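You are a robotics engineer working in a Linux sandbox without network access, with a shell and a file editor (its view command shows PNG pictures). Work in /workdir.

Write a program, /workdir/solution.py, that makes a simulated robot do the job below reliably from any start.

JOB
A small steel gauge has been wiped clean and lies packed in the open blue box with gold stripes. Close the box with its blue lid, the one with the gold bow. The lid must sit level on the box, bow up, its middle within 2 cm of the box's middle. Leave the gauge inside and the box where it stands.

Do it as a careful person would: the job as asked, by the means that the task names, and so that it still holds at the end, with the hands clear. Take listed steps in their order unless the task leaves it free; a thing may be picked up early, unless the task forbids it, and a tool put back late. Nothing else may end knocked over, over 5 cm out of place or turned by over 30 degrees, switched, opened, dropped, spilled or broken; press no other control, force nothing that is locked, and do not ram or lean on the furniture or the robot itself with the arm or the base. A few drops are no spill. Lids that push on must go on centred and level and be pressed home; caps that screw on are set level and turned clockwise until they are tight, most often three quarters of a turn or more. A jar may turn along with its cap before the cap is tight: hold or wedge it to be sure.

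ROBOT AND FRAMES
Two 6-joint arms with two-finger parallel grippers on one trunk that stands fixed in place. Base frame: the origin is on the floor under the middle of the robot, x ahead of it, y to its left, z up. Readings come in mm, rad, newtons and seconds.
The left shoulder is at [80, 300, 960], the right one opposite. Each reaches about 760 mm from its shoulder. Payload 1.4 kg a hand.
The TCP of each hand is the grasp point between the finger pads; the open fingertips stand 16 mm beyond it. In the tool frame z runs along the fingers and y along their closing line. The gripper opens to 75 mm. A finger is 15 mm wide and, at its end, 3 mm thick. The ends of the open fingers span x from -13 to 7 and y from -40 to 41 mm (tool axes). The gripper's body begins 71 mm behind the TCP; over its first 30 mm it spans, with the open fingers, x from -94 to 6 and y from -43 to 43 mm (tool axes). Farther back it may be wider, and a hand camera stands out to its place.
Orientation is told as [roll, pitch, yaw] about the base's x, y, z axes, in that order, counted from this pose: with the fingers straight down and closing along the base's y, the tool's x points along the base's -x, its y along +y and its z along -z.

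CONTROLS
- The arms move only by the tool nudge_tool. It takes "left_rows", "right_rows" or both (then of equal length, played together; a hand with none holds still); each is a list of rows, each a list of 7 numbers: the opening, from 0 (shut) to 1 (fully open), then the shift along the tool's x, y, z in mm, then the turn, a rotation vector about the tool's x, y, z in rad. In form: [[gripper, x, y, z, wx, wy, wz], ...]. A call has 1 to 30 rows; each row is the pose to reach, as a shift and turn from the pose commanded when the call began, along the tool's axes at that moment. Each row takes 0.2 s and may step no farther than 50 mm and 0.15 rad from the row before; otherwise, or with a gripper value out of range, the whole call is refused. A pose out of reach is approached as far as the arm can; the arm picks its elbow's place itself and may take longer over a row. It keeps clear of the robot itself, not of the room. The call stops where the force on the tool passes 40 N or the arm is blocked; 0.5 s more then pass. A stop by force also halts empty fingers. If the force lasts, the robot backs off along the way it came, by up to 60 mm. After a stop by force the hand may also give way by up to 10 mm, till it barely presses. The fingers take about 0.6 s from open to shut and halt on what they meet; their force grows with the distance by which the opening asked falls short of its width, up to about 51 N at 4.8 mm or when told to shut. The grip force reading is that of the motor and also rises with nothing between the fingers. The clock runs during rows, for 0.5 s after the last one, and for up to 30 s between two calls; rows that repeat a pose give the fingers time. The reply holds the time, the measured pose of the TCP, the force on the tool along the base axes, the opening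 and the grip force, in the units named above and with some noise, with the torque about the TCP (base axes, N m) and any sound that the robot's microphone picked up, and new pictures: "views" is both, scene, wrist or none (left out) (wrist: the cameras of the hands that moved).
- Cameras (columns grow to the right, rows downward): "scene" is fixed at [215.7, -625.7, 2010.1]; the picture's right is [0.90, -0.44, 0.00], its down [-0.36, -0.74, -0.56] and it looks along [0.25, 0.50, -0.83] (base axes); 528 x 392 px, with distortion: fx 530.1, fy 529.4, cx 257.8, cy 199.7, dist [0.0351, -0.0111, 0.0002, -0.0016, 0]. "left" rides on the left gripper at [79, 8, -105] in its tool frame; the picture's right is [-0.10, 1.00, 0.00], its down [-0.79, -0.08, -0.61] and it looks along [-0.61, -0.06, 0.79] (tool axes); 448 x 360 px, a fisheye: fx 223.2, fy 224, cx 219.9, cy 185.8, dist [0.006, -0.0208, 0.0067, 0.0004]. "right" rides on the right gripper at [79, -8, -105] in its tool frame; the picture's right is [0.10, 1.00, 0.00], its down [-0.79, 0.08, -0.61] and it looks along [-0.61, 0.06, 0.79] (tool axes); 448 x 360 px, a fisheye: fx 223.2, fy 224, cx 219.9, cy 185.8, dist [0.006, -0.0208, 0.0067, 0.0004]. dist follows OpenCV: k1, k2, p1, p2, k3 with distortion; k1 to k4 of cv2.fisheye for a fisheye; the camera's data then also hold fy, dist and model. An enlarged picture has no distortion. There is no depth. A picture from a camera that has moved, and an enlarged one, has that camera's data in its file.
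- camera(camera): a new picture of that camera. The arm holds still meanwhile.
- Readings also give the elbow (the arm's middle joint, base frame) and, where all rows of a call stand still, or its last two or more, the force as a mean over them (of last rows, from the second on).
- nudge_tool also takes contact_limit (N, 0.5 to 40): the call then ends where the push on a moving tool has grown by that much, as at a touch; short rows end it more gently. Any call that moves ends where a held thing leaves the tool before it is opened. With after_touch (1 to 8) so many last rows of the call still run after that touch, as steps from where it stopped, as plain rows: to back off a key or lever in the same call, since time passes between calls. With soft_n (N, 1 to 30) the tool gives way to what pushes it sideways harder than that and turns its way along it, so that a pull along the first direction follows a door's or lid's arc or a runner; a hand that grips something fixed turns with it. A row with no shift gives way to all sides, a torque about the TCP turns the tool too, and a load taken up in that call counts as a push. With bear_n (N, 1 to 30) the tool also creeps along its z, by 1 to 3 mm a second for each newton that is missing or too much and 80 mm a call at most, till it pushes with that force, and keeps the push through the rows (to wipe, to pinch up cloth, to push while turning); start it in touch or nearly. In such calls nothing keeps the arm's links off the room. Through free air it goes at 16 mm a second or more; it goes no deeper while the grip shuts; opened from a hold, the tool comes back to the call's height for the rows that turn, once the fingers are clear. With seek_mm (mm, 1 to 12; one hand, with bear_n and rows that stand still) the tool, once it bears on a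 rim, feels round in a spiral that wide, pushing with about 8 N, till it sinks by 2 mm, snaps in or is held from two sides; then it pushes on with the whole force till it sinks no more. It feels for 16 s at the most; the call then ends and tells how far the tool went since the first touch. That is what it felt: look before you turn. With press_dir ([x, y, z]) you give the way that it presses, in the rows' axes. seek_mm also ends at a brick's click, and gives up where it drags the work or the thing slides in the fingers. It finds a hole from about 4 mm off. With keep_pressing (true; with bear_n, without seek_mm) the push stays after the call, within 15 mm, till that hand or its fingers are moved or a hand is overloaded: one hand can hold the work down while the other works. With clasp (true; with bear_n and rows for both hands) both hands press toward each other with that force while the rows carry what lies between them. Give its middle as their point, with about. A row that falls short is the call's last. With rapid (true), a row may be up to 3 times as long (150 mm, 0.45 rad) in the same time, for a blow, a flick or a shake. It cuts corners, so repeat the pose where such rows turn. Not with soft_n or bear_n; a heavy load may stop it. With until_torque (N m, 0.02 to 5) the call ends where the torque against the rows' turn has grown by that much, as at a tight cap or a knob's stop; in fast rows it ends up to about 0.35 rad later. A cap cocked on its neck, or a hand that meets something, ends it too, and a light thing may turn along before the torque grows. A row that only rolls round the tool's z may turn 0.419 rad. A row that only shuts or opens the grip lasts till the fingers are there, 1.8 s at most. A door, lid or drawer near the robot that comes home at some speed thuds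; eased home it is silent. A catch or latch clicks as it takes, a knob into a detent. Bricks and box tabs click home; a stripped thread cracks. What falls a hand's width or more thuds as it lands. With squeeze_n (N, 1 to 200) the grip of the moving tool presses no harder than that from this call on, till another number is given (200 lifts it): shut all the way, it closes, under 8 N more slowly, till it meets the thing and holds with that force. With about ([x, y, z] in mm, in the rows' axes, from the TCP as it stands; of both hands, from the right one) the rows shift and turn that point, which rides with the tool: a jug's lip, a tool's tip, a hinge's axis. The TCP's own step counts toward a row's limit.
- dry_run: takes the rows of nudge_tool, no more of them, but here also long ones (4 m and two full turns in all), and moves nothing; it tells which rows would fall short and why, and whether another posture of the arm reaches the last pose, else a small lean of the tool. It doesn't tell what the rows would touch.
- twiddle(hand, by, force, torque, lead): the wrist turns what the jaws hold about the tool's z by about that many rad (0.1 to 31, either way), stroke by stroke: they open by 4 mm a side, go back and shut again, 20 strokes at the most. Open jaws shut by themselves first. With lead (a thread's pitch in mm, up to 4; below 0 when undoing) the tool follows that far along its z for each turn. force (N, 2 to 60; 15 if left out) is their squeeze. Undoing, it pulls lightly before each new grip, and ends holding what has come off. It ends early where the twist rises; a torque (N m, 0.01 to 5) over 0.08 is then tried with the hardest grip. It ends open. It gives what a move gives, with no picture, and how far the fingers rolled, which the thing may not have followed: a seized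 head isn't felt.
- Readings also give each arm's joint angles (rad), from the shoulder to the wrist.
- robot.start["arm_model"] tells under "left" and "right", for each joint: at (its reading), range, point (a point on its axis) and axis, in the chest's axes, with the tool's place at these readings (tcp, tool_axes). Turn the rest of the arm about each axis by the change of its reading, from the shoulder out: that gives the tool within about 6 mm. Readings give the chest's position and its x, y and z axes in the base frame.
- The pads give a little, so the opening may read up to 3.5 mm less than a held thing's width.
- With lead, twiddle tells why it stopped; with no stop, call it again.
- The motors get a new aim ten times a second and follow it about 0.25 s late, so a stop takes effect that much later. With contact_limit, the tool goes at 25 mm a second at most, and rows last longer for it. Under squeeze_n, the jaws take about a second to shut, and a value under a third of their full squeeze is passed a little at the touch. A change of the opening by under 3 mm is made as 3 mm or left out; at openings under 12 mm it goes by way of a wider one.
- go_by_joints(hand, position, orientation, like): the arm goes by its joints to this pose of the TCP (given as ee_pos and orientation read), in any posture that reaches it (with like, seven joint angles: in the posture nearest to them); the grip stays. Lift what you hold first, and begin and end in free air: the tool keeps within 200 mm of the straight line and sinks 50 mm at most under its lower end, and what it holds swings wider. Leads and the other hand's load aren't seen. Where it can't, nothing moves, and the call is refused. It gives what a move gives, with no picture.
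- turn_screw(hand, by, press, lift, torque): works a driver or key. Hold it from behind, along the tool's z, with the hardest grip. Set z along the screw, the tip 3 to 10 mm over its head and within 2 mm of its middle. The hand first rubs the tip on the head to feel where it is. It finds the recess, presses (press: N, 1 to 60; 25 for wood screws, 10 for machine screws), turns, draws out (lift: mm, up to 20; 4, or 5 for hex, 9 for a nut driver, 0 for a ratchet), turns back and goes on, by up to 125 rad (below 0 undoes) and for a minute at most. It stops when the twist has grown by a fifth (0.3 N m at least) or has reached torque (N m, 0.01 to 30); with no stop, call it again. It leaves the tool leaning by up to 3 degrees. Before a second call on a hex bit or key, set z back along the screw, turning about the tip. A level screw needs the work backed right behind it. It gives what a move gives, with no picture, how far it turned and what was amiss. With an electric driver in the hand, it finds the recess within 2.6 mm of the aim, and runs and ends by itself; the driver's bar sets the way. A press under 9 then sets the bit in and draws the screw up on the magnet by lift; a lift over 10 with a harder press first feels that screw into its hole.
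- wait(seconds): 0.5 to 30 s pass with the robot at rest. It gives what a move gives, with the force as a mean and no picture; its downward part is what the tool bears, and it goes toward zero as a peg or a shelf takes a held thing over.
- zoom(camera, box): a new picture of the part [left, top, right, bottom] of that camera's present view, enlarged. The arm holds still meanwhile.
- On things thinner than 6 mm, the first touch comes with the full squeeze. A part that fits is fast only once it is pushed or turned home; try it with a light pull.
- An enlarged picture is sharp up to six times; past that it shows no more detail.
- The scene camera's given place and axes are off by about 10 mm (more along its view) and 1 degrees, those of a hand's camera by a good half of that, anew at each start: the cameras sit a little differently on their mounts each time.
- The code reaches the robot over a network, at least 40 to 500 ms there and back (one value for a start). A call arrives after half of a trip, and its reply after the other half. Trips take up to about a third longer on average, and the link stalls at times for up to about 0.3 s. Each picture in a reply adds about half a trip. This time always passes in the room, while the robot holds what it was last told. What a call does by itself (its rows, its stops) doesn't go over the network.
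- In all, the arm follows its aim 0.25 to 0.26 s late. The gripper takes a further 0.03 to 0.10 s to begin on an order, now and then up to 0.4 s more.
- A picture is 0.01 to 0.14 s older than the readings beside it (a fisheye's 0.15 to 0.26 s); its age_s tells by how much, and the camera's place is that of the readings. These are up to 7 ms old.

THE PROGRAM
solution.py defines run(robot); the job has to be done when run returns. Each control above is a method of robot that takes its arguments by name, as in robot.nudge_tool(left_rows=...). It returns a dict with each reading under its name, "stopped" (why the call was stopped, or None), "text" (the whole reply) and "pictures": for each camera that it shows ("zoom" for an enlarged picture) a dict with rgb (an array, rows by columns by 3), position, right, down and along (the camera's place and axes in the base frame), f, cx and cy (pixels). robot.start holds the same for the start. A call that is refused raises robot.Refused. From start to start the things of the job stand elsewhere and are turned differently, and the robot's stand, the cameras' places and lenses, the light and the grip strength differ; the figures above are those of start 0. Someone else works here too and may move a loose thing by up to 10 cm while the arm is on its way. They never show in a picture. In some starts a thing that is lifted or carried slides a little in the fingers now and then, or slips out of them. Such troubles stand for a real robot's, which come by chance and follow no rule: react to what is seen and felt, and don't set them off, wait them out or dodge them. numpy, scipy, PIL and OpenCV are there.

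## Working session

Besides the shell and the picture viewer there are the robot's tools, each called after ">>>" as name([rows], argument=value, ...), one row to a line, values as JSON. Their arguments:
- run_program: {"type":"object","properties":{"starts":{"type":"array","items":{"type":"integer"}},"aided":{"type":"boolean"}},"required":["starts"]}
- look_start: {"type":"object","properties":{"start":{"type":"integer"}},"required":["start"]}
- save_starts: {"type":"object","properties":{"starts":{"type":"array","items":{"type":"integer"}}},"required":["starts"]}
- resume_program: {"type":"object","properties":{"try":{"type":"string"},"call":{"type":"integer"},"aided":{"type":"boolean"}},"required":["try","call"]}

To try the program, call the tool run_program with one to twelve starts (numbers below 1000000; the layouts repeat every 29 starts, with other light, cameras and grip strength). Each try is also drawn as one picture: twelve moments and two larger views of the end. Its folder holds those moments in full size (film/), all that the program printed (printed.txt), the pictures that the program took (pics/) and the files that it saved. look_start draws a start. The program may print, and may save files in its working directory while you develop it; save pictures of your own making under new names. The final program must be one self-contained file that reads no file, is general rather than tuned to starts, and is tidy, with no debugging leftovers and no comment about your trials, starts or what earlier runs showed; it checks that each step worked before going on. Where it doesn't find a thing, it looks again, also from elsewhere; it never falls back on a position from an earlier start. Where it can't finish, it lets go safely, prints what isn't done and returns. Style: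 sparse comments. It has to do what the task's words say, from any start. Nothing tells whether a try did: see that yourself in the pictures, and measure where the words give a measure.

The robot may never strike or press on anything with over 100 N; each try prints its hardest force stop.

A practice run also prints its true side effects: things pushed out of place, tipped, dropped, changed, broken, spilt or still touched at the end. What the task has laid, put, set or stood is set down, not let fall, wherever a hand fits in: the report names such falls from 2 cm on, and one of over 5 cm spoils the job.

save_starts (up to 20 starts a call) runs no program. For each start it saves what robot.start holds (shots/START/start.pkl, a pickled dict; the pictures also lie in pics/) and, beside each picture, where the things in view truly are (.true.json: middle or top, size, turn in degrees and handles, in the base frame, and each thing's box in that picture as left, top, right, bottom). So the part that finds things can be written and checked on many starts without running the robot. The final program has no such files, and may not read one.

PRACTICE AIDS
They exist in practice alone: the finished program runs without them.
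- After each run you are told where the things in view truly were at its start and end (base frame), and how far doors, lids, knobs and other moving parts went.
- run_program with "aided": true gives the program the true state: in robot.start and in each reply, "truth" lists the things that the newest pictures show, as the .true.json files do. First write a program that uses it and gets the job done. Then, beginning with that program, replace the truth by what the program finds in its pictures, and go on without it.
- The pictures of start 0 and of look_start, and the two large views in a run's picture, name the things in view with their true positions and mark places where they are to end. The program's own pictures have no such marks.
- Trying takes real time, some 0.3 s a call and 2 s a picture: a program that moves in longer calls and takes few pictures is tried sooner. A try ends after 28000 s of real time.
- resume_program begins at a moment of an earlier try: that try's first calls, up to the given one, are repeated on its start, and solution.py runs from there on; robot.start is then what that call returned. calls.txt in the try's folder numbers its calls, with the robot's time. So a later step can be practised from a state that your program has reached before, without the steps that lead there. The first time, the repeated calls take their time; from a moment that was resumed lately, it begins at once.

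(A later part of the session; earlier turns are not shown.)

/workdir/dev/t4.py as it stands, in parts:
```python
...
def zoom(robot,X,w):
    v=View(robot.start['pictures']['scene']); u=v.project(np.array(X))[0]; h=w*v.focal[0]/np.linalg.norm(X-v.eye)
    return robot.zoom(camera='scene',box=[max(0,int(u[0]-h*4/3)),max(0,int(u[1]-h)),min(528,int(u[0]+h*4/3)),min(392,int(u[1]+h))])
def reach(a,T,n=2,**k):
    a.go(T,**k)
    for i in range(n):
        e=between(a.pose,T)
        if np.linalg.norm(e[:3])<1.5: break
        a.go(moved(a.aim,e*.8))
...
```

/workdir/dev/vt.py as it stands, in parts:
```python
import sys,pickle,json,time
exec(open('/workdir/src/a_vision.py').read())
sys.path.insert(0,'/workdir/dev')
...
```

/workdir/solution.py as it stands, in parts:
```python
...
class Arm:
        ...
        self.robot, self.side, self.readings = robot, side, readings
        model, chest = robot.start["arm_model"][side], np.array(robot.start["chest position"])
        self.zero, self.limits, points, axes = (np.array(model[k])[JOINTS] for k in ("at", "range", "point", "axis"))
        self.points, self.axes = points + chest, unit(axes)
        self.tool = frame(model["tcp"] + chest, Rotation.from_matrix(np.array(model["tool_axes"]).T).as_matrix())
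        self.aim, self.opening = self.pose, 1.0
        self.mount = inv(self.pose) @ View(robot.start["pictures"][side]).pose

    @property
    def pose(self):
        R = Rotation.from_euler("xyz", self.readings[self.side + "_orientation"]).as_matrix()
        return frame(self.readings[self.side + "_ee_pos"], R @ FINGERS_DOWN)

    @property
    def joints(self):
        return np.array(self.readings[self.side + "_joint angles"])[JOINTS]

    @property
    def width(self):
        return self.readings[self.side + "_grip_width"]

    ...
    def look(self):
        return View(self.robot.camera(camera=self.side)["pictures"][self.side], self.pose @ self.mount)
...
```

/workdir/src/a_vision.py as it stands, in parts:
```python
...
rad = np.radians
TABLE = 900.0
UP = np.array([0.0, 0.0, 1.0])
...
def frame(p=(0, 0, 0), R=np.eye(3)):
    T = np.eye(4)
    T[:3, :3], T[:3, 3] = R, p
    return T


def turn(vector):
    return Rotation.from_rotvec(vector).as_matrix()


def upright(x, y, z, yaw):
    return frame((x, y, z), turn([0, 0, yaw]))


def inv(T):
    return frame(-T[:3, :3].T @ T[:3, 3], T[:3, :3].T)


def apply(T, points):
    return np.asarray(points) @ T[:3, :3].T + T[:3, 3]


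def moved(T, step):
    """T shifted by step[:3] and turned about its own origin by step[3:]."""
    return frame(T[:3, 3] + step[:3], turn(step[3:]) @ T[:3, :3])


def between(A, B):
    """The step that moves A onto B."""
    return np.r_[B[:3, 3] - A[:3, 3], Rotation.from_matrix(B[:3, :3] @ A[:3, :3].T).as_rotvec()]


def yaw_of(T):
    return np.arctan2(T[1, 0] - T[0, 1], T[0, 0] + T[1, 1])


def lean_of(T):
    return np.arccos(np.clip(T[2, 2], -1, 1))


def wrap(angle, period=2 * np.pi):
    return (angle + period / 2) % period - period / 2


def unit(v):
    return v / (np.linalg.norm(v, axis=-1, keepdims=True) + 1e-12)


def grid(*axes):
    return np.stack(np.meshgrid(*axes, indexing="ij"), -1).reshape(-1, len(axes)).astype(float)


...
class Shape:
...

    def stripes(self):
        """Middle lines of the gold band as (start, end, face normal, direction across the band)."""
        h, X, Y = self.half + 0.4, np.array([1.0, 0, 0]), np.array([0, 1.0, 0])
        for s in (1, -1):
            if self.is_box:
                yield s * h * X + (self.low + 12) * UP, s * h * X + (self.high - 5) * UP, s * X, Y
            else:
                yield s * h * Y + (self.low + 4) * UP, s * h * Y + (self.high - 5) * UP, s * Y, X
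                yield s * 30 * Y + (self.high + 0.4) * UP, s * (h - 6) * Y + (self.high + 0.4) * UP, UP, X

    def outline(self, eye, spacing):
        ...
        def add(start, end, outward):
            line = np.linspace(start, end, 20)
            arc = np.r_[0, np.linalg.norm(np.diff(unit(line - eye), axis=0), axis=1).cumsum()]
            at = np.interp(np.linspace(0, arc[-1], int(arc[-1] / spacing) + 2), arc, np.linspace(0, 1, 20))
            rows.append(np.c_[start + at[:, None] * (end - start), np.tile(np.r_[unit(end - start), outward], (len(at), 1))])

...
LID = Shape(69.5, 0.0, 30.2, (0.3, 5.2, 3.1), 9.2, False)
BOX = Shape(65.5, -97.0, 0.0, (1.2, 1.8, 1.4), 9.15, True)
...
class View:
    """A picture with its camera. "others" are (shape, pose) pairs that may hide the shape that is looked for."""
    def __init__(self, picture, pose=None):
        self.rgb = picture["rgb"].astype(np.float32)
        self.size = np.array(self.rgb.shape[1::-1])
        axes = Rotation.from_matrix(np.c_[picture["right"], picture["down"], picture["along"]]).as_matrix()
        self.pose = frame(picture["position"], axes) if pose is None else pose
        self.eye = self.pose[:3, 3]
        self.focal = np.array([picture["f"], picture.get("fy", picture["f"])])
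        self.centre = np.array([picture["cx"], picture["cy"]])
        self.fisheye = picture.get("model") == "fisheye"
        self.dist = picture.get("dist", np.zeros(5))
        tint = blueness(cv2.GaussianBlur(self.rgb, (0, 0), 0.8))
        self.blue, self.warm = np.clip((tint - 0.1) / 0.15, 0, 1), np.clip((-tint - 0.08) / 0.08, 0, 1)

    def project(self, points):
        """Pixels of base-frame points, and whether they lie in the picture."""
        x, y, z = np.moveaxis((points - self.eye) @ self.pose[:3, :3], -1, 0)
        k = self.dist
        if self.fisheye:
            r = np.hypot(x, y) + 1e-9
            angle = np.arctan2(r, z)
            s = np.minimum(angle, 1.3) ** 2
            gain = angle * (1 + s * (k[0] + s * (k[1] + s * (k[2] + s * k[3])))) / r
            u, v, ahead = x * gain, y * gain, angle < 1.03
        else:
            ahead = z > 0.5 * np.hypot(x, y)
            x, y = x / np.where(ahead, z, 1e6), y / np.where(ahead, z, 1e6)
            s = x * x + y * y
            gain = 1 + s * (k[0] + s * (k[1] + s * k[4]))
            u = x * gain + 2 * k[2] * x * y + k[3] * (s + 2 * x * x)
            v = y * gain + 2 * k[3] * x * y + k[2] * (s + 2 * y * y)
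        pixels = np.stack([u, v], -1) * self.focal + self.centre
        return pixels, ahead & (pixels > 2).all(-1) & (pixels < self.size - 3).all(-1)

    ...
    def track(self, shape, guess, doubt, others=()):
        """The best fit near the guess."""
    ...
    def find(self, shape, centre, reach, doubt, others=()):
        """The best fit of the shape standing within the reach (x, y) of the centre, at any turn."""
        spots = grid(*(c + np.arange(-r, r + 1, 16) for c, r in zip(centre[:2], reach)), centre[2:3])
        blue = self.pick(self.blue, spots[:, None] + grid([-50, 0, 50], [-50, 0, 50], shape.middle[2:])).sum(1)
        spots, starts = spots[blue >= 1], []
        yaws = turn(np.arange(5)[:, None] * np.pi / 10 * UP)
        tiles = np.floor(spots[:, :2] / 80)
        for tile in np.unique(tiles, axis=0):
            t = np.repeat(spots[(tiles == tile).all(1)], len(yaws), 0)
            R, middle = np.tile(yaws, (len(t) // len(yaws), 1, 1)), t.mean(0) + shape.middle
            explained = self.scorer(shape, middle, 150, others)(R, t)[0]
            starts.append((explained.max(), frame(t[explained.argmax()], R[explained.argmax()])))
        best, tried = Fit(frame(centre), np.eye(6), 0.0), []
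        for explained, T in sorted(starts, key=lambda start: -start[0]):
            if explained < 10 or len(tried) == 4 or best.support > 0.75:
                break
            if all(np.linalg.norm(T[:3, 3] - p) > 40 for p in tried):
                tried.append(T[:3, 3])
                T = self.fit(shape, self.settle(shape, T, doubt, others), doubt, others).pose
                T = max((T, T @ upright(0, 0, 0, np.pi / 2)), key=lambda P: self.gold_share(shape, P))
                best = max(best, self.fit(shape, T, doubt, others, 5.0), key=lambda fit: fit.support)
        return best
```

```bash
cd /workdir; python3 - <<'E'
s=open('src/a_vision.py').read()
s=s.replace('''        self.pose = frame(picture["position"], axes) if pose is None else pose
        self.eye = self.pose[:3, 3]
''','''        self.pose = frame(picture["position"], axes) if pose is None else pose
''')
s=s.replace('''    def project(self, points):''','''    @property
    def eye(self):
        return self.pose[:3, 3]

    def project(self, points):''')
s=s.replace('''def between(A, B):
    """The step that moves A onto B."""
    return np.r_[B[:3, 3] - A[:3, 3], Rotation.from_matrix(B[:3, :3] @ A[:3, :3].T).as_rotvec()]
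''','''def between(A, B):
    """The step that moves A onto B; both may be stacks of poses."""
    spin = Rotation.from_matrix(B[..., :3, :3] @ np.swapaxes(A[..., :3, :3], -1, -2)).as_rotvec()
    return np.concatenate([B[..., :3, 3] - A[..., :3, 3], spin], -1)


def line(A, B, pace=25.0):
    """Poses on the straight way from A to B, at most pace mm and 0.1 rad apart."""
    step = between(A, B)
    n = int(np.ceil(max(np.linalg.norm(step[:3]) / pace, np.linalg.norm(step[3:]) / 0.1, 1)))
    return [moved(A, step * k / n) for k in range(1, n + 1)]


def raised(T, height):
    return frame((0, 0, height)) @ T
''')
s=s.replace('''    def stripes(self):''','''    def distance(self, T, points):
        local = apply(inv(T), points)
        return np.linalg.norm(local - np.clip(local, self.lo, self.hi), axis=-1)

    def stripes(self):''')
s=s.replace('''            line = np.linspace(start, end, 20)
            arc = np.r_[0, np.linalg.norm(np.diff(unit(line - eye), axis=0), axis=1).cumsum()]''','''            sights = unit(np.linspace(start, end, 20) - eye)
            arc = np.r_[0, np.linalg.norm(np.diff(sights, axis=0), axis=1).cumsum()]''')
s=s.replace('''        spots, starts = spots[blue >= 1], []
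''','''        for other, T in others:
            blue *= other.distance(T, spots + shape.middle) > 45
        spots, starts = spots[blue >= 1], []
''')
open('src/a_vision.py','w').write(s)
E
cat > src/b_arm.py <<'E'


# ---------------------------------------------------------------- arms

FINGERS_DOWN = np.diag([-1.0, 1.0, -1.0])
FINGERTIPS = np.array([[3.8, -40.1, 16.0], [3.8, 40.1, 16.0]])
JOINTS = [0, 1, 3, 4, 5, 6]
ELBOW_MAX = 2.7
# Balls (x, y, z, radius in the tool frame) that cover the open fingers, the gripper's body, the wrist and the camera.
HAND = np.r_[grid([0], [-38, 38], [8], [9]), grid([-30, -8], [-42, 42], [-28], [14]),
             grid([-80, -45, -12], [-45, 0, 45], [-80], [22]), grid([-45], [0], [-130, -180], [45]),
             grid([40], [0], [-110], [12]), grid([79], [0], [-105], [21])]


class Trouble(Exception):
    """A step did not work; the job goes on from a fresh look."""


def hand_pose(p, heading, lean):
    """Fingers leaning out from straight down toward the heading, closing level."""
    return frame(p, turn([0, 0, heading]) @ turn([0, -lean, 0]) @ FINGERS_DOWN)


def tip_near(view, pixel):
    """The end of the dark finger that lies near this pixel."""
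    left, top = np.rint(pixel).astype(int) - 34
    patch = cv2.resize(view.rgb[top:top + 80, left:left + 68].mean(2), None, fx=4, fy=4, interpolation=cv2.INTER_CUBIC)
    dark = (patch < (np.percentile(patch, 3) + np.percentile(patch, 65)) / 2).astype(np.uint8)
    dark = cv2.morphologyEx(dark, cv2.MORPH_OPEN, cv2.getStructuringElement(cv2.MORPH_ELLIPSE, (13, 13)))
    count, labels, stats, _ = cv2.connectedComponentsWithStats(dark)
    if count < 2:
        return np.array([left, top], float)
    rows, cols = np.nonzero(labels == 1 + stats[1:, cv2.CC_STAT_AREA].argmax())
    end = rows < rows.min() + 12
    return (np.array([cols[end].mean(), rows[end].mean()]) + 0.5) / 4 - 0.5 + [left, top]


class Arm:
    """One arm. Its true joint angles are the read ones plus an offset that the sightings reveal."""

    def __init__(self, robot, name, readings):
        self.robot, self.name, self.readings = robot, name, readings
        model, chest = robot.start["arm_model"][name], np.array(robot.start["chest position"])
        self.zero, self.limits, points, axes = (np.array(model[k])[JOINTS] for k in ("at", "range", "point", "axis"))
        self.points, self.axes, self.base = points + chest, unit(axes), points[0] + chest
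        self.tool = frame(model["tcp"] + chest, Rotation.from_matrix(np.array(model["tool_axes"]).T).as_matrix())
        self.offset, self.aim, self.opening = np.zeros(6), self.read_pose, 1.0
        self.picture = robot.start["pictures"][name]
        self.mount = inv(self.read_pose) @ View(self.picture).pose

    @property
    def read_pose(self):
        R = Rotation.from_euler("xyz", self.readings[self.name + "_orientation"]).as_matrix()
        return frame(self.readings[self.name + "_ee_pos"], R @ FINGERS_DOWN)

    @property
    def joints(self):
        return np.array(self.readings[self.name + "_joint angles"])[JOINTS]

    @property
    def width(self):
        return self.readings[self.name + "_grip_width"]

    @property
    def pose(self):
        true, read = self.forward([self.joints + self.offset, self.joints])[0]
        return true @ inv(read) @ self.read_pose

    @property
    def camera_pose(self):
        return self.pose @ self.mount

    def error_map(self):
        """A point, and how the camera shifts and turns about it with each unknown."""
        T, J = self.forward([self.joints + self.offset])
        return T[0, :3, 3], J[0]

    def correct(self, step):
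        self.offset = self.offset + step

    def calibrate(self, picture):
        """Corrects the camera's place on the hand by where it shows the open fingertips."""
        view = View(picture, self.mount)
        seen = np.array([tip_near(view, pixel) for pixel in view.project(FINGERTIPS)[0]])
        fit = least_squares(lambda shift: (view.project(FINGERTIPS - shift)[0] - seen).ravel(), np.zeros(3))
        if np.abs(fit.fun).max() > 2.5 or np.linalg.norm(fit.x) > 28:
            return False
        self.mount = frame(fit.x) @ self.mount
        return True

    def forward(self, q):
        """Tool poses and Jacobians for rows of joint angles."""
        T, points, axes = np.tile(np.eye(4), (len(q), 1, 1)), [], []
        for point, axis, angles in zip(self.points, self.axes, (q - self.zero).T):
            points.append(T[:, :3, :3] @ point + T[:, :3, 3])
            axes.append(T[:, :3, :3] @ axis)
            link = np.tile(np.eye(4), (len(q), 1, 1))
            link[:, :3, :3] = turn(angles[:, None] * axis)
            link[:, :3, 3] = point - link[:, :3, :3] @ point
            T = T @ link
        T = T @ self.tool
        return T, np.concatenate([np.cross(axes, T[:, :3, 3] - points), axes], -1).transpose(1, 2, 0)

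    def solve(self, goals):
        """True joint angles for a stack of tool poses, and which poses they reach."""
        goals, scale = np.asarray(goals), np.array([1, 1, 1, 200, 200, 200.0])
        q, todo = np.tile(self.zero, (len(goals), 1)), np.arange(len(goals))
        for _ in range(25):
            T, J = self.forward(q[todo])
            error, J = between(T, goals[todo]) * scale, J * scale[:, None]
            normal = np.swapaxes(J, 1, 2) @ J + 20 * np.eye(6)
            step = np.linalg.solve(normal, np.swapaxes(J, 1, 2) @ error[..., None])[..., 0]
            step /= np.maximum(1, np.abs(step).max(1, keepdims=True) / 0.5)
            q[todo] = np.clip(q[todo] + step, *self.limits.T)
            todo = todo[np.linalg.norm(error, axis=1) > 0.1]
            if not len(todo):
                break
        return q, ~np.isin(np.arange(len(goals)), todo)

    def strain(self, goals):
        """How near each pose brings the arm to its limits: 0 is at ease, 1 about the limit, inf out of reach."""
        q, reached = self.solve(goals)
        q = q - self.offset
        room = np.minimum(q - self.limits[:, 0], self.limits[:, 1] - q).min(1)
        strain = np.maximum((q[:, 2] - 2.1) / (ELBOW_MAX - 2.1), (0.35 - room) / 0.3).clip(0)
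        return np.where(reached & (strain <= 1), strain ** 2, np.inf)

    def reading_at(self, goal):
        """What the tool's pose will read when it truly is at the goal."""
        q, reached = self.solve([goal])
        if not reached[0]:
            raise Trouble(f"a pose is out of the {self.name} arm's reach")
        return self.forward(q - self.offset)[0][0]

    def send(self, aims, **options):
        """Plays the commanded poses; tells whether they all ran."""
        for start in range(0, len(aims), 30):
            part = aims[start:start + 30]
            rows = [[self.opening, *map(float, between(np.eye(4), inv(self.aim) @ aim))] for aim in part]
            reply = self.robot.nudge_tool(**{self.name + "_rows": rows}, **options)
            self.readings.update(reply)
            if reply["stopped"]:
                self.aim = self.read_pose
                return False
            self.aim = part[-1]
        return True

    def go(self, *goals, pace=25.0, **options):
        aims = [self.aim]
        for goal in goals:
            aims += line(aims[-1], self.reading_at(goal), pace)
        return self.send(aims[1:], **options)

    def nudge(self, goal, gain=1.0, pace=8.0, **options):
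        """Moves the command by what the tool still lacks of the goal, so the joints' lag is kept."""
        step = between(self.reading_at(self.pose), self.reading_at(goal))
        return self.send(line(self.aim, moved(self.aim, gain * step), pace), **options)

    def grip(self, opening, **options):
        self.opening = opening
        self.send([self.aim] * 2, **options)


class SceneCamera:
    name = "scene"

    def __init__(self, robot):
        self.picture = robot.start["pictures"][self.name]
        self.camera_pose = View(self.picture).pose

    def error_map(self):
        return self.camera_pose[:3, 3], np.eye(6)

    def correct(self, step):
        self.camera_pose = moved(self.camera_pose, step)
E
cat > src/c_world.py <<'E'


# ---------------------------------------------------------------- where things are

STANDING = np.array([150, 150, 1.5, .002, .002, 1.0])
ANYHOW = np.array([150, 150, 60, .5, .5, 1.0])
SURE = 0.6


class World:
    """A Kalman filter over the poses of box and lid and over the errors of the three cameras."""

    def __init__(self, robot, cameras):
        self.robot, self.cameras, self.pose, self.joints = robot, cameras, {}, {}
        self.slot = {key: slice(6 * i, 6 * i + 6) for i, key in enumerate([*cameras, BOX, LID])}
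        self.cov = np.zeros((6 * len(self.slot),) * 2)
        for camera in cameras:
            is_arm = isinstance(camera, Arm)
            self.loosen(camera, [.015, .02, .02, .06, .06, .06] if is_arm else [12, 12, 12, .015, .015, .015])

    def loosen(self, key, doubt):
        self.cov[self.slot[key], self.slot[key]] += np.diag(np.square(doubt))

    def put(self, shape, pose, doubt):
        self.pose[shape] = pose
        self.cov[self.slot[shape], :] = self.cov[:, self.slot[shape]] = 0
        self.loosen(shape, doubt)

    def others(self, shape):
        return [item for item in self.pose.items() if item[0] is not shape]

    def shoot(self, camera, around=None, radius=115.0):
        """A new picture; enlarged around the point if that gains detail."""
        if isinstance(camera, Arm):
            travel = np.abs(camera.joints - self.joints.get(camera, camera.joints))
            self.loosen(camera, np.minimum(travel, 0.003) + 0.01 * travel + 0.0005)
            self.joints[camera] = camera.joints
        if around is not None:
            view = View(camera.picture, camera.camera_pose)
            pixel, inside = view.project(around)
            half = np.array([1.25, 1]) * radius * view.focal[0] / np.linalg.norm(around - view.eye)
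            if inside and half[1] < 0.35 * view.size[1]:
                box = np.r_[np.maximum(pixel - half, 0), np.minimum(pixel + half, view.size)]
                reply = self.robot.zoom(camera=camera.name, box=[int(round(x)) for x in box])
                return View(reply["pictures"]["zoom"], camera.camera_pose)
        return View(self.robot.camera(camera=camera.name)["pictures"][camera.name], camera.camera_pose)

    def sighting_map(self, camera, shape):
        """How each unknown shifts and turns the shape in this camera's picture."""
        pivot, J = camera.error_map()
        H = np.zeros((6, len(self.cov)))
        H[:, self.slot[shape]] = np.eye(6)
        H[:, self.slot[camera]] = -np.r_[J[:3] + np.cross(J[3:].T, self.pose[shape][:3, 3] - pivot).T, J[3:]]
        return H

    def doubt(self, camera, shape):
        H = self.sighting_map(camera, shape)
        return np.sqrt(np.diag(H @ self.cov @ H.T))

    def absorb(self, camera, shape, fit):
        """Takes in a sighting, unless it is too far from what is expected."""
        H, miss = self.sighting_map(camera, shape), between(self.pose[shape], fit.pose)
        depth = np.r_[0.006 * (fit.pose[:3, 3] - camera.camera_pose[:3, 3]), 0, 0, 0]
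        spread = H @ self.cov @ H.T + fit.cov + np.outer(depth, depth) + np.diag(np.square([.2, .2, .2, .002, .002, .002]))
        chi = miss @ np.linalg.solve(spread, miss)
        DBG('    see', camera.name, 'box' if shape.is_box else 'lid', f'{fit.support:.2f} chi {chi:.0f}', miss * DEG, np.sqrt(np.diag(fit.cov)) * DEG)
        if chi > 45:
            return False
        gain = self.cov @ H.T @ np.linalg.inv(spread)
        self.cov = self.cov - gain @ spread @ gain.T
        step = gain @ miss
        for each in self.cameras:
            each.correct(step[self.slot[each]])
        for each in self.pose:
            self.pose[each] = moved(self.pose[each], step[self.slot[each]])
        return True

    def follow(self, camera, view, shape):
        """Looks for the shape where it should be."""
        view.pose = camera.camera_pose
        doubt = 2 * self.doubt(camera, shape) + [5, 5, 5, .03, .03, .05]
        fit = view.track(shape, self.pose[shape], doubt, self.others(shape))
        if fit.support <= SURE:
            DBG('    miss', camera.name, 'box' if shape.is_box else 'lid', f'{fit.support:.2f}')
        return fit.support > SURE and self.absorb(camera, shape, fit)

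    def search(self, camera, view, shape, centre, reach):
        """Looks for the shape standing anywhere within the reach (x, y) of the centre."""
        view.pose, before = camera.camera_pose, (dict(self.pose), self.cov.copy())
        self.put(shape, frame(centre), STANDING)
        doubt = np.minimum(1.5 * self.doubt(camera, shape) + [0, 0, 5, .01, .01, 0], [40, 40, 50, .12, .12, .3])
        fit = view.find(shape, np.asarray(centre, float), reach, doubt, self.others(shape))
        DBG('    search', camera.name, 'box' if shape.is_box else 'lid', f'{fit.support:.2f}', desc(fit.pose))
        if fit.support > SURE:
            self.pose[shape] = upright(*fit.pose[:2, 3], centre[2], yaw_of(fit.pose))
            if self.absorb(camera, shape, fit):
                return True
        self.pose, self.cov = before
        return False
E
cat > src/d_plan.py <<'E'


# ---------------------------------------------------------------- plans

TWIST = rad(6)       # the fingers hold the bow turned by this much
SEATED = -28.0       # height of the lid's rim over the box's when it is home
CROSSING = 18.0      # and while it is carried over the box
LIFT = 22.0
LID_RIM = np.vstack([grid([LID.half], np.linspace(-65, 65, 11), [0]) @ turn(k * np.pi / 2 * UP) for k in range(4)])
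Pick = namedtuple("Pick", "cost arm lid grasp skew")


def grasp_of(lean):
    """The tool's pose in the lid's frame with the fingertips on the sides of the knot."""
    return upright(0, 0, 0, TWIST) @ hand_pose((5, 0, 37), 0, lean) @ frame((0, 0, -16))


def backed(hand, back, up):
    """The hand drawn back from where it leans, and raised."""
    return frame(back * np.cross(hand[:3, 1], UP) * -1 + up * UP) @ hand


def approach(pick, lid):
    """Poses to look from, to come down from, and to shut the fingers at."""
    hand = lid @ upright(0, 0, 0, pick.skew) @ pick.grasp
    return backed(hand, 70, 65), backed(hand, 18, 28), hand


class Planner:
    def __init__(self, world, arms):
        self.world, self.arms = world, arms
        # The table's front edge is no farther out than the nearest corner of what stands on it.
        corners = [apply(T, grid([-s.half, s.half], [-s.half, s.half], [0])) for s, T in world.pose.items()]
        self.nearest_x = np.min(corners, axis=(0, 1))[0] + 50

    @property
    def box(self):
        return self.world.pose[BOX]

    @property
    def closer(self):
        return min(self.arms, key=lambda arm: np.linalg.norm(arm.base - self.box[:3, 3]))

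    @property
    def helper(self):
        return next(arm for arm in self.arms if arm is not self.closer)

    def lid_gap(self, lids):
        rims = np.einsum("nij,mj->nmi", np.asarray(lids)[:, :3], np.c_[LID_RIM, np.ones(len(LID_RIM))])
        return BOX.distance(self.box, rims).min(1)

    def cost(self, arm, hands, lid=None, margin=8.0):
        """The strain at each tool pose; inf where the hand comes too near the table, the box or this lid."""
        balls = np.einsum("nij,mj->nmi", np.asarray(hands)[:, :3], np.c_[HAND[:, :3], np.ones(len(HAND))])
        gap = np.minimum(balls[..., 2] - TABLE + margin - 4, BOX.distance(self.box, balls))
        if lid is not None:
            gap = np.minimum(gap, LID.distance(raised(lid, 22), balls))
        return np.where((gap - HAND[:, 3]).min(1) > margin, arm.strain(hands), np.inf)

    def picks(self, arm, lid, leans, skews):
        """The ways for the arm to take the lid. Shutting at a skew to the bow swings the lid into line."""
        picks = [Pick(abs(skew / 25) ** 2, arm, lid @ upright(0, 0, 0, side), grasp_of(rad(lean)), rad(skew))
                 for side in (0, np.pi) for lean in leans for skew in skews]
        hands, free = [], []
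        for pick in picks:
            poses = approach(pick, pick.lid)
            hands += [*poses, raised(poses[-1], LIFT)]
            swing = [pick.lid @ upright(0, 0, 0, share * pick.skew) for share in (0.3, 0.6, 1)]
            free.append(not pick.skew or self.lid_gap(swing).min() > 3)
        costs = self.cost(arm, hands).reshape(len(picks), -1).max(1)
        return [pick._replace(cost=pick.cost + cost) for pick, cost, ok in zip(picks, costs, free) if ok and cost < np.inf]

    def seat(self, grasp):
        """The cost and the pose of the lid on the box's rim, in the quarter turn that suits the arm best."""
        seats = [self.box @ upright(0, 0, 0, k * np.pi / 2) for k in range(4)]
        costs = self.closer.strain([raised(seat, CROSSING) @ grasp for seat in seats])
        return costs.min(), seats[costs.argmin()]

    def carry(self, lid, grasp):
        """The cost of bringing the lifted lid over the box, and the lid's poses on that way."""
        cost, seat = self.seat(grasp)
        over = raised(seat, CROSSING)
        if cost == np.inf or lid[2, 3] > over[2, 3] - 5:
            return cost, [over]
        (x, y), turned = lid[:2, 3], wrap(yaw_of(seat) - yaw_of(lid))
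        vias = [upright(max(x - back, min(x, self.nearest_x)), y + share * (over[1, 3] - y), over[2, 3], yaw_of(lid) + part * turned)
                for back in (0, 25, 50, 80, 120) for share in (0, 0.1, 0.2, 0.3, 0.4, 0.5) for part in (0, 0.5, 1)]
        costs = self.closer.strain([via @ grasp for via in vias]) + [0.002 * (x - via[0, 3]) for via in vias]
        least_gap = min(15, self.lid_gap([lid])[0] - 2)
        for i in np.argsort(costs)[:np.isfinite(costs).sum()]:
            if self.lid_gap(line(lid, vias[i], 8) + [raised(vias[i], -CROSSING)]).min() > least_gap:
                return max(cost, costs[i]), [vias[i], over]
        return np.inf, []

    def closing(self, lid, skews=(0, 15, -15, 30, -30)):
        """The best way to take the lid straight to the box, or None."""
        best = None
        for pick in sorted(self.picks(self.closer, lid, (50, 54, 57, 59, 61), skews), key=lambda pick: pick.cost)[:6]:
            held = raised(pick.lid @ upright(0, 0, 0, pick.skew), LIFT)
            cost = pick.cost + self.carry(held, pick.grasp)[0]
            if cost < (best.cost if best else np.inf):
                best = pick._replace(cost=cost)
        return best

    def stops(self):
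        """Places beside the box from which the lid is easy to put on, with their costs."""
        arm, (x, y) = self.closer, self.box[:2, 3]
        toward = np.sign(self.helper.base[1] - arm.base[1])
        leans = [lean for lean in (52, 56, 60) if self.seat(grasp_of(rad(lean)))[0] < 0.6] or [61]
        stops = [upright(self.nearest_x + out, y + toward * aside, TABLE, toward * rad(yaw))
                 for out in (0, 25) for aside in (170, 185, 205) for yaw in range(-15, 50, 10)]
        costs = np.min([self.cost(arm, [raised(stop, 60) @ grasp_of(rad(lean)) for stop in stops]) for lean in leans], 0)
        return [(cost, stop) for cost, stop, gap in zip(costs, stops, self.lid_gap(stops)) if cost < np.inf and gap > 22]

    def staging(self, lid):
        """The best way to take the lid and set it down at a better place, and that place; or None."""
        stops, options = self.stops(), []
        for arm in self.arms if stops else ():
            picks = self.picks(arm, lid, (35, 42, 48, 54, 58, 61), (0, 15, -15, 25, -25, 35, -35, 45, -45))
            for pick in sorted(picks, key=lambda pick: pick.cost)[:12]:
                costs = self.cost(arm, [raised(stop, up) @ pick.grasp for _, stop in stops for up in (0, LIFT)])
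                options += [(pick.cost + cost + later, pick, stop) for cost, (later, stop) in zip(costs.reshape(-1, 2).max(1), stops)]
        for cost, pick, stop in sorted(options, key=lambda option: option[0]):
            if cost < np.inf and self.shift(raised(pick.lid @ upright(0, 0, 0, pick.skew), LIFT), stop, pick.arm, pick.grasp):
                return pick._replace(cost=cost), stop
        return None

    def shift(self, lid, stop, arm, grasp):
        """The lifted lid's poses on a way past the box to above the stop; empty if there is none."""
        end = raised(stop, LIFT)
        least_gap = min(12, self.lid_gap([lid])[0] - 2)
        for via in (None, frame(end[:3, 3], lid[:3, :3]), frame(np.r_[end[:2, 3], lid[2, 3]], lid[:3, :3])):
            way = [end] if via is None else [via, end]
            lids = [T for A, B in zip([lid] + way, way) for T in line(A, B, 10)]
            if self.lid_gap(lids).min() > least_gap and np.isfinite(self.cost(arm, [T @ grasp for T in lids])).all():
                return way
        return []

    def route(self, arm, goal, lid):
        """Tool poses on a free way to the goal for an empty hand."""
        start, rest = arm.pose, self.rest(arm)
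        for margin in (20, 8, 0):
            for way in ([], [backed(goal, 30, 50)], [backed(start, 30, 50), backed(goal, 30, 50)], [rest],
                        [backed(start, 30, 50), rest], [backed(start, 30, 50), rest, backed(goal, 30, 50)]):
                hands = [T for A, B in zip([start] + way, way + [goal]) for T in line(A, B, 15)]
                if np.isfinite(self.cost(arm, hands, lid, margin)).all():
                    return way + [goal]
        raise Trouble(f"no free way for the {arm.name} hand")

    @staticmethod
    def rest(arm):
        """A pose clear of the table from which the hand's camera overlooks it."""
        side = np.sign(arm.base[1])
        return hand_pose((370, side * 260, 1120), -side * rad(20), rad(38))

    def watch(self):
        """A pose from which the helper's camera sees box and lid from the side."""
        arm, middle = self.helper, self.box[:3, 3]
        toward = np.sign(middle[1] - arm.base[1])
        poses = [hand_pose(middle + [-back, -toward * aside, 65], toward * rad(heading), rad(60))
                 for back, aside, heading in ((60, 280, 60), (90, 290, 55), (120, 300, 50), (160, 330, 45), (200, 380, 40))]
        return next((T for T, cost in zip(poses, self.cost(arm, poses)) if cost < 0.7), self.rest(arm))
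E
cat > dev/dbg.py <<'E'


import pickle as _pk, os as _os
np.set_printoptions(precision=1,suppress=True,linewidth=200)
DEG=np.array([1,1,1,57.3,57.3,57.3])
def desc(T): return f"{T[:3,3]} yaw {np.degrees(yaw_of(T)):.1f} up {np.degrees(T[:2,2])}"
_log=open('dbg.txt','w')
def DBG(*a): print(*a,file=_log,flush=True)
E
cat > dev/p1.py <<'E'
import pickle,json,time,types
for f in ('src/a_vision','src/b_arm','src/c_world','src/d_plan','dev/dbg'): exec(open(f'/workdir/{f}.py').read())
def pd(p): 
    if p is None: return None
    return f"{p.arm.name[0]} c={p.cost:.2f} lean={np.degrees(np.arccos(-p.grasp[2,2])):.0f} skew={np.degrees(p.skew):.0f}"
for i in range(29):
    s=pickle.load(open(f'shots/{i}/start.pkl','rb')); r=types.SimpleNamespace(start=s)
    d={x['name']:x for x in json.load(open(f'shots/{i}/pics/000_scene.true.json'))['things']}
    arms=[Arm(r,n,dict(s)) for n in ('left','right')]; w=World(r,arms)
    w.pose[BOX]=upright(*d['gift box']['centre'][:2],997,0); w.pose[LID]=lid=upright(*d['box lid']['centre'][:2],900,rad(d['box lid']['yaw']))
    P=Planner(w,arms); t0=time.time()
    c=P.closing(lid); st=P.staging(lid)
    print(i,'direct',pd(c),'| stage',(pd(st[0]),st[1][:2,3],round(np.degrees(yaw_of(st[1]))),pd(P.closing(st[1]))) if st else None,'watch',P.watch()[:2,3]-w.pose[BOX][:2,3],f'{time.time()-t0:.1f}s')
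print(P.cost(arms[0],[P.rest(arms[0])]))
E
python3 dev/p1.py
```

```text
0 direct l c=0.36 lean=59 skew=15 | stage ('l c=0.36 lean=58 skew=15', array([583.5, -20. ]), 5, 'l c=0.00 lean=59 skew=0') watch [ -60. -280.] 0.7s
1 direct l c=1.44 lean=54 skew=-30 | stage ('r c=0.00 lean=35 skew=0', array([489.6, -20. ]), 5, 'l c=0.00 lean=50 skew=0') watch [ -60. -280.] 0.5s
2 direct l c=0.36 lean=57 skew=-15 | stage ('r c=0.00 lean=35 skew=0', array([502.6, -20. ]), 5, 'l c=0.00 lean=50 skew=0') watch [ -60. -280.] 0.5s
3 direct l c=0.00 lean=50 skew=0 | stage ('l c=0.00 lean=48 skew=0', array([513.2,  30. ]), 5, 'l c=0.00 lean=50 skew=0') watch [ -60. -280.] 0.6s
4 direct l c=0.38 lean=50 skew=15 | stage ('r c=0.36 lean=54 skew=-15', array([532.8,  30. ]), 5, 'l c=0.00 lean=50 skew=0') watch [ -60. -280.] 0.6s
5 direct l c=0.00 lean=61 skew=0 | stage ('l c=0.00 lean=54 skew=0', array([578.5, -20. ]), 5, 'l c=0.00 lean=57 skew=0') watch [ -60. -280.] 0.7s
6 direct l c=0.00 lean=50 skew=0 | stage ('l c=0.00 lean=54 skew=0', array([504.5, -20. ]), 5, 'l c=0.00 lean=50 skew=0') watch [ -60. -280.] 0.5s
7 direct None | stage ('r c=0.36 lean=54 skew=15', array([562.6, -20. ]), 5, 'l c=0.00 lean=57 skew=0') watch [ -60. -280.] 0.6s
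8 direct l c=0.36 lean=57 skew=-15 | stage ('r c=0.00 lean=35 skew=0', array([513.3, -20. ]), 5, 'l c=0.00 lean=50 skew=0') watch [ -60. -280.] 0.6s
9 direct l c=0.36 lean=54 skew=-15 | stage ('r c=0.00 lean=35 skew=0', array([486.3, -20. ]), 5, 'l c=0.00 lean=50 skew=0') watch [ -60. -280.] 0.5s
10 direct None | stage ('r c=0.00 lean=35 skew=0', array([553.2, -70. ]), -5, 'l c=0.00 lean=59 skew=0') watch [ -60. -280.] 0.4s
11 direct l c=0.36 lean=54 skew=-15 | stage ('r c=0.00 lean=35 skew=0', array([482.,  30.]), 5, 'l c=0.00 lean=50 skew=0') watch [ -60. -280.] 0.5s
12 direct l c=0.36 lean=57 skew=-15 | stage ('r c=0.00 lean=35 skew=0', array([498.5, -70. ]), 5, 'l c=0.00 lean=54 skew=0') watch [ -60. -280.] 0.6s
13 direct None | stage ('r c=0.00 lean=48 skew=0', array([581.9, -20. ]), 5, 'l c=0.00 lean=59 skew=0') watch [ -60. -280.] 0.4s
14 direct None | stage ('r c=0.00 lean=42 skew=0', array([530.2,  30. ]), 5, 'l c=0.00 lean=50 skew=0') watch [ -60. -280.] 0.4s
15 direct l c=0.00 lean=50 skew=0 | stage ('l c=0.00 lean=42 skew=0', array([505.8,  30. ]), 5, 'l c=0.00 lean=50 skew=0') watch [ -60. -280.] 0.5s
16 direct l c=1.44 lean=59 skew=-30 | stage ('r c=0.00 lean=35 skew=0', array([519.8,  30. ]), 5, 'l c=0.00 lean=50 skew=0') watch [ -60. -280.] 0.6s
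17 direct None | stage ('r c=0.00 lean=35 skew=0', array([512.9, -20. ]), 5, 'l c=0.00 lean=50 skew=0') watch [ -60. -280.] 0.5s
18 direct l c=0.00 lean=54 skew=0 | stage ('l c=0.00 lean=48 skew=0', array([535.7,  68. ]), 15, 'l c=0.00 lean=54 skew=0') watch [ -90. -290.] 0.6s
19 direct l c=1.44 lean=54 skew=-30 | stage ('r c=0.00 lean=35 skew=0', array([477.5, -20. ]), 5, 'l c=0.00 lean=50 skew=0') watch [ -60. -280.] 0.5s
20 direct None | stage ('r c=0.36 lean=42 skew=15', array([566.1, -70. ]), -5, 'l c=0.00 lean=61 skew=0') watch [ -60. -280.] 0.5s
21 direct None | stage ('r c=0.00 lean=35 skew=0', array([543.2, -20. ]), 5, 'l c=0.00 lean=54 skew=0') watch [ -60. -280.] 0.4s
22 direct l c=0.00 lean=59 skew=0 | stage ('l c=0.00 lean=58 skew=0', array([531.2,  30. ]), 5, 'l c=0.00 lean=50 skew=0') watch [ -60. -280.] 0.5s
23 direct l c=0.46 lean=61 skew=-15 | stage ('r c=0.00 lean=42 skew=0', array([525.5, -70. ]), 5, 'l c=0.00 lean=59 skew=0') watch [ -60. -280.] 0.6s
24 direct None | stage ('r c=1.96 lean=61 skew=-35', array([617.5,  30. ]), 5, 'l c=0.00 lean=57 skew=0') watch [ -60. -280.] 0.4s
25 direct l c=0.00 lean=54 skew=0 | stage ('l c=0.00 lean=54 skew=0', array([549.2, -20. ]), 5, 'l c=0.00 lean=54 skew=0') watch [ -60. -280.] 0.6s
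26 direct l c=0.00 lean=57 skew=0 | stage ('l c=0.00 lean=58 skew=0', array([570.4,  14. ]), 5, 'l c=0.00 lean=57 skew=0') watch [ -60. -280.] 0.6s
27 direct l c=0.36 lean=54 skew=15 | stage ('l c=0.36 lean=54 skew=15', array([514.1, -20. ]), 5, 'l c=0.00 lean=50 skew=0') watch [ -60. -280.] 0.5s
28 direct l c=0.36 lean=61 skew=-15 | stage ('r c=0.00 lean=42 skew=0', array([570.4, -20. ]), 5, 'l c=0.00 lean=57 skew=0') watch [ -60. -280.] 0.5s
[0.]
```

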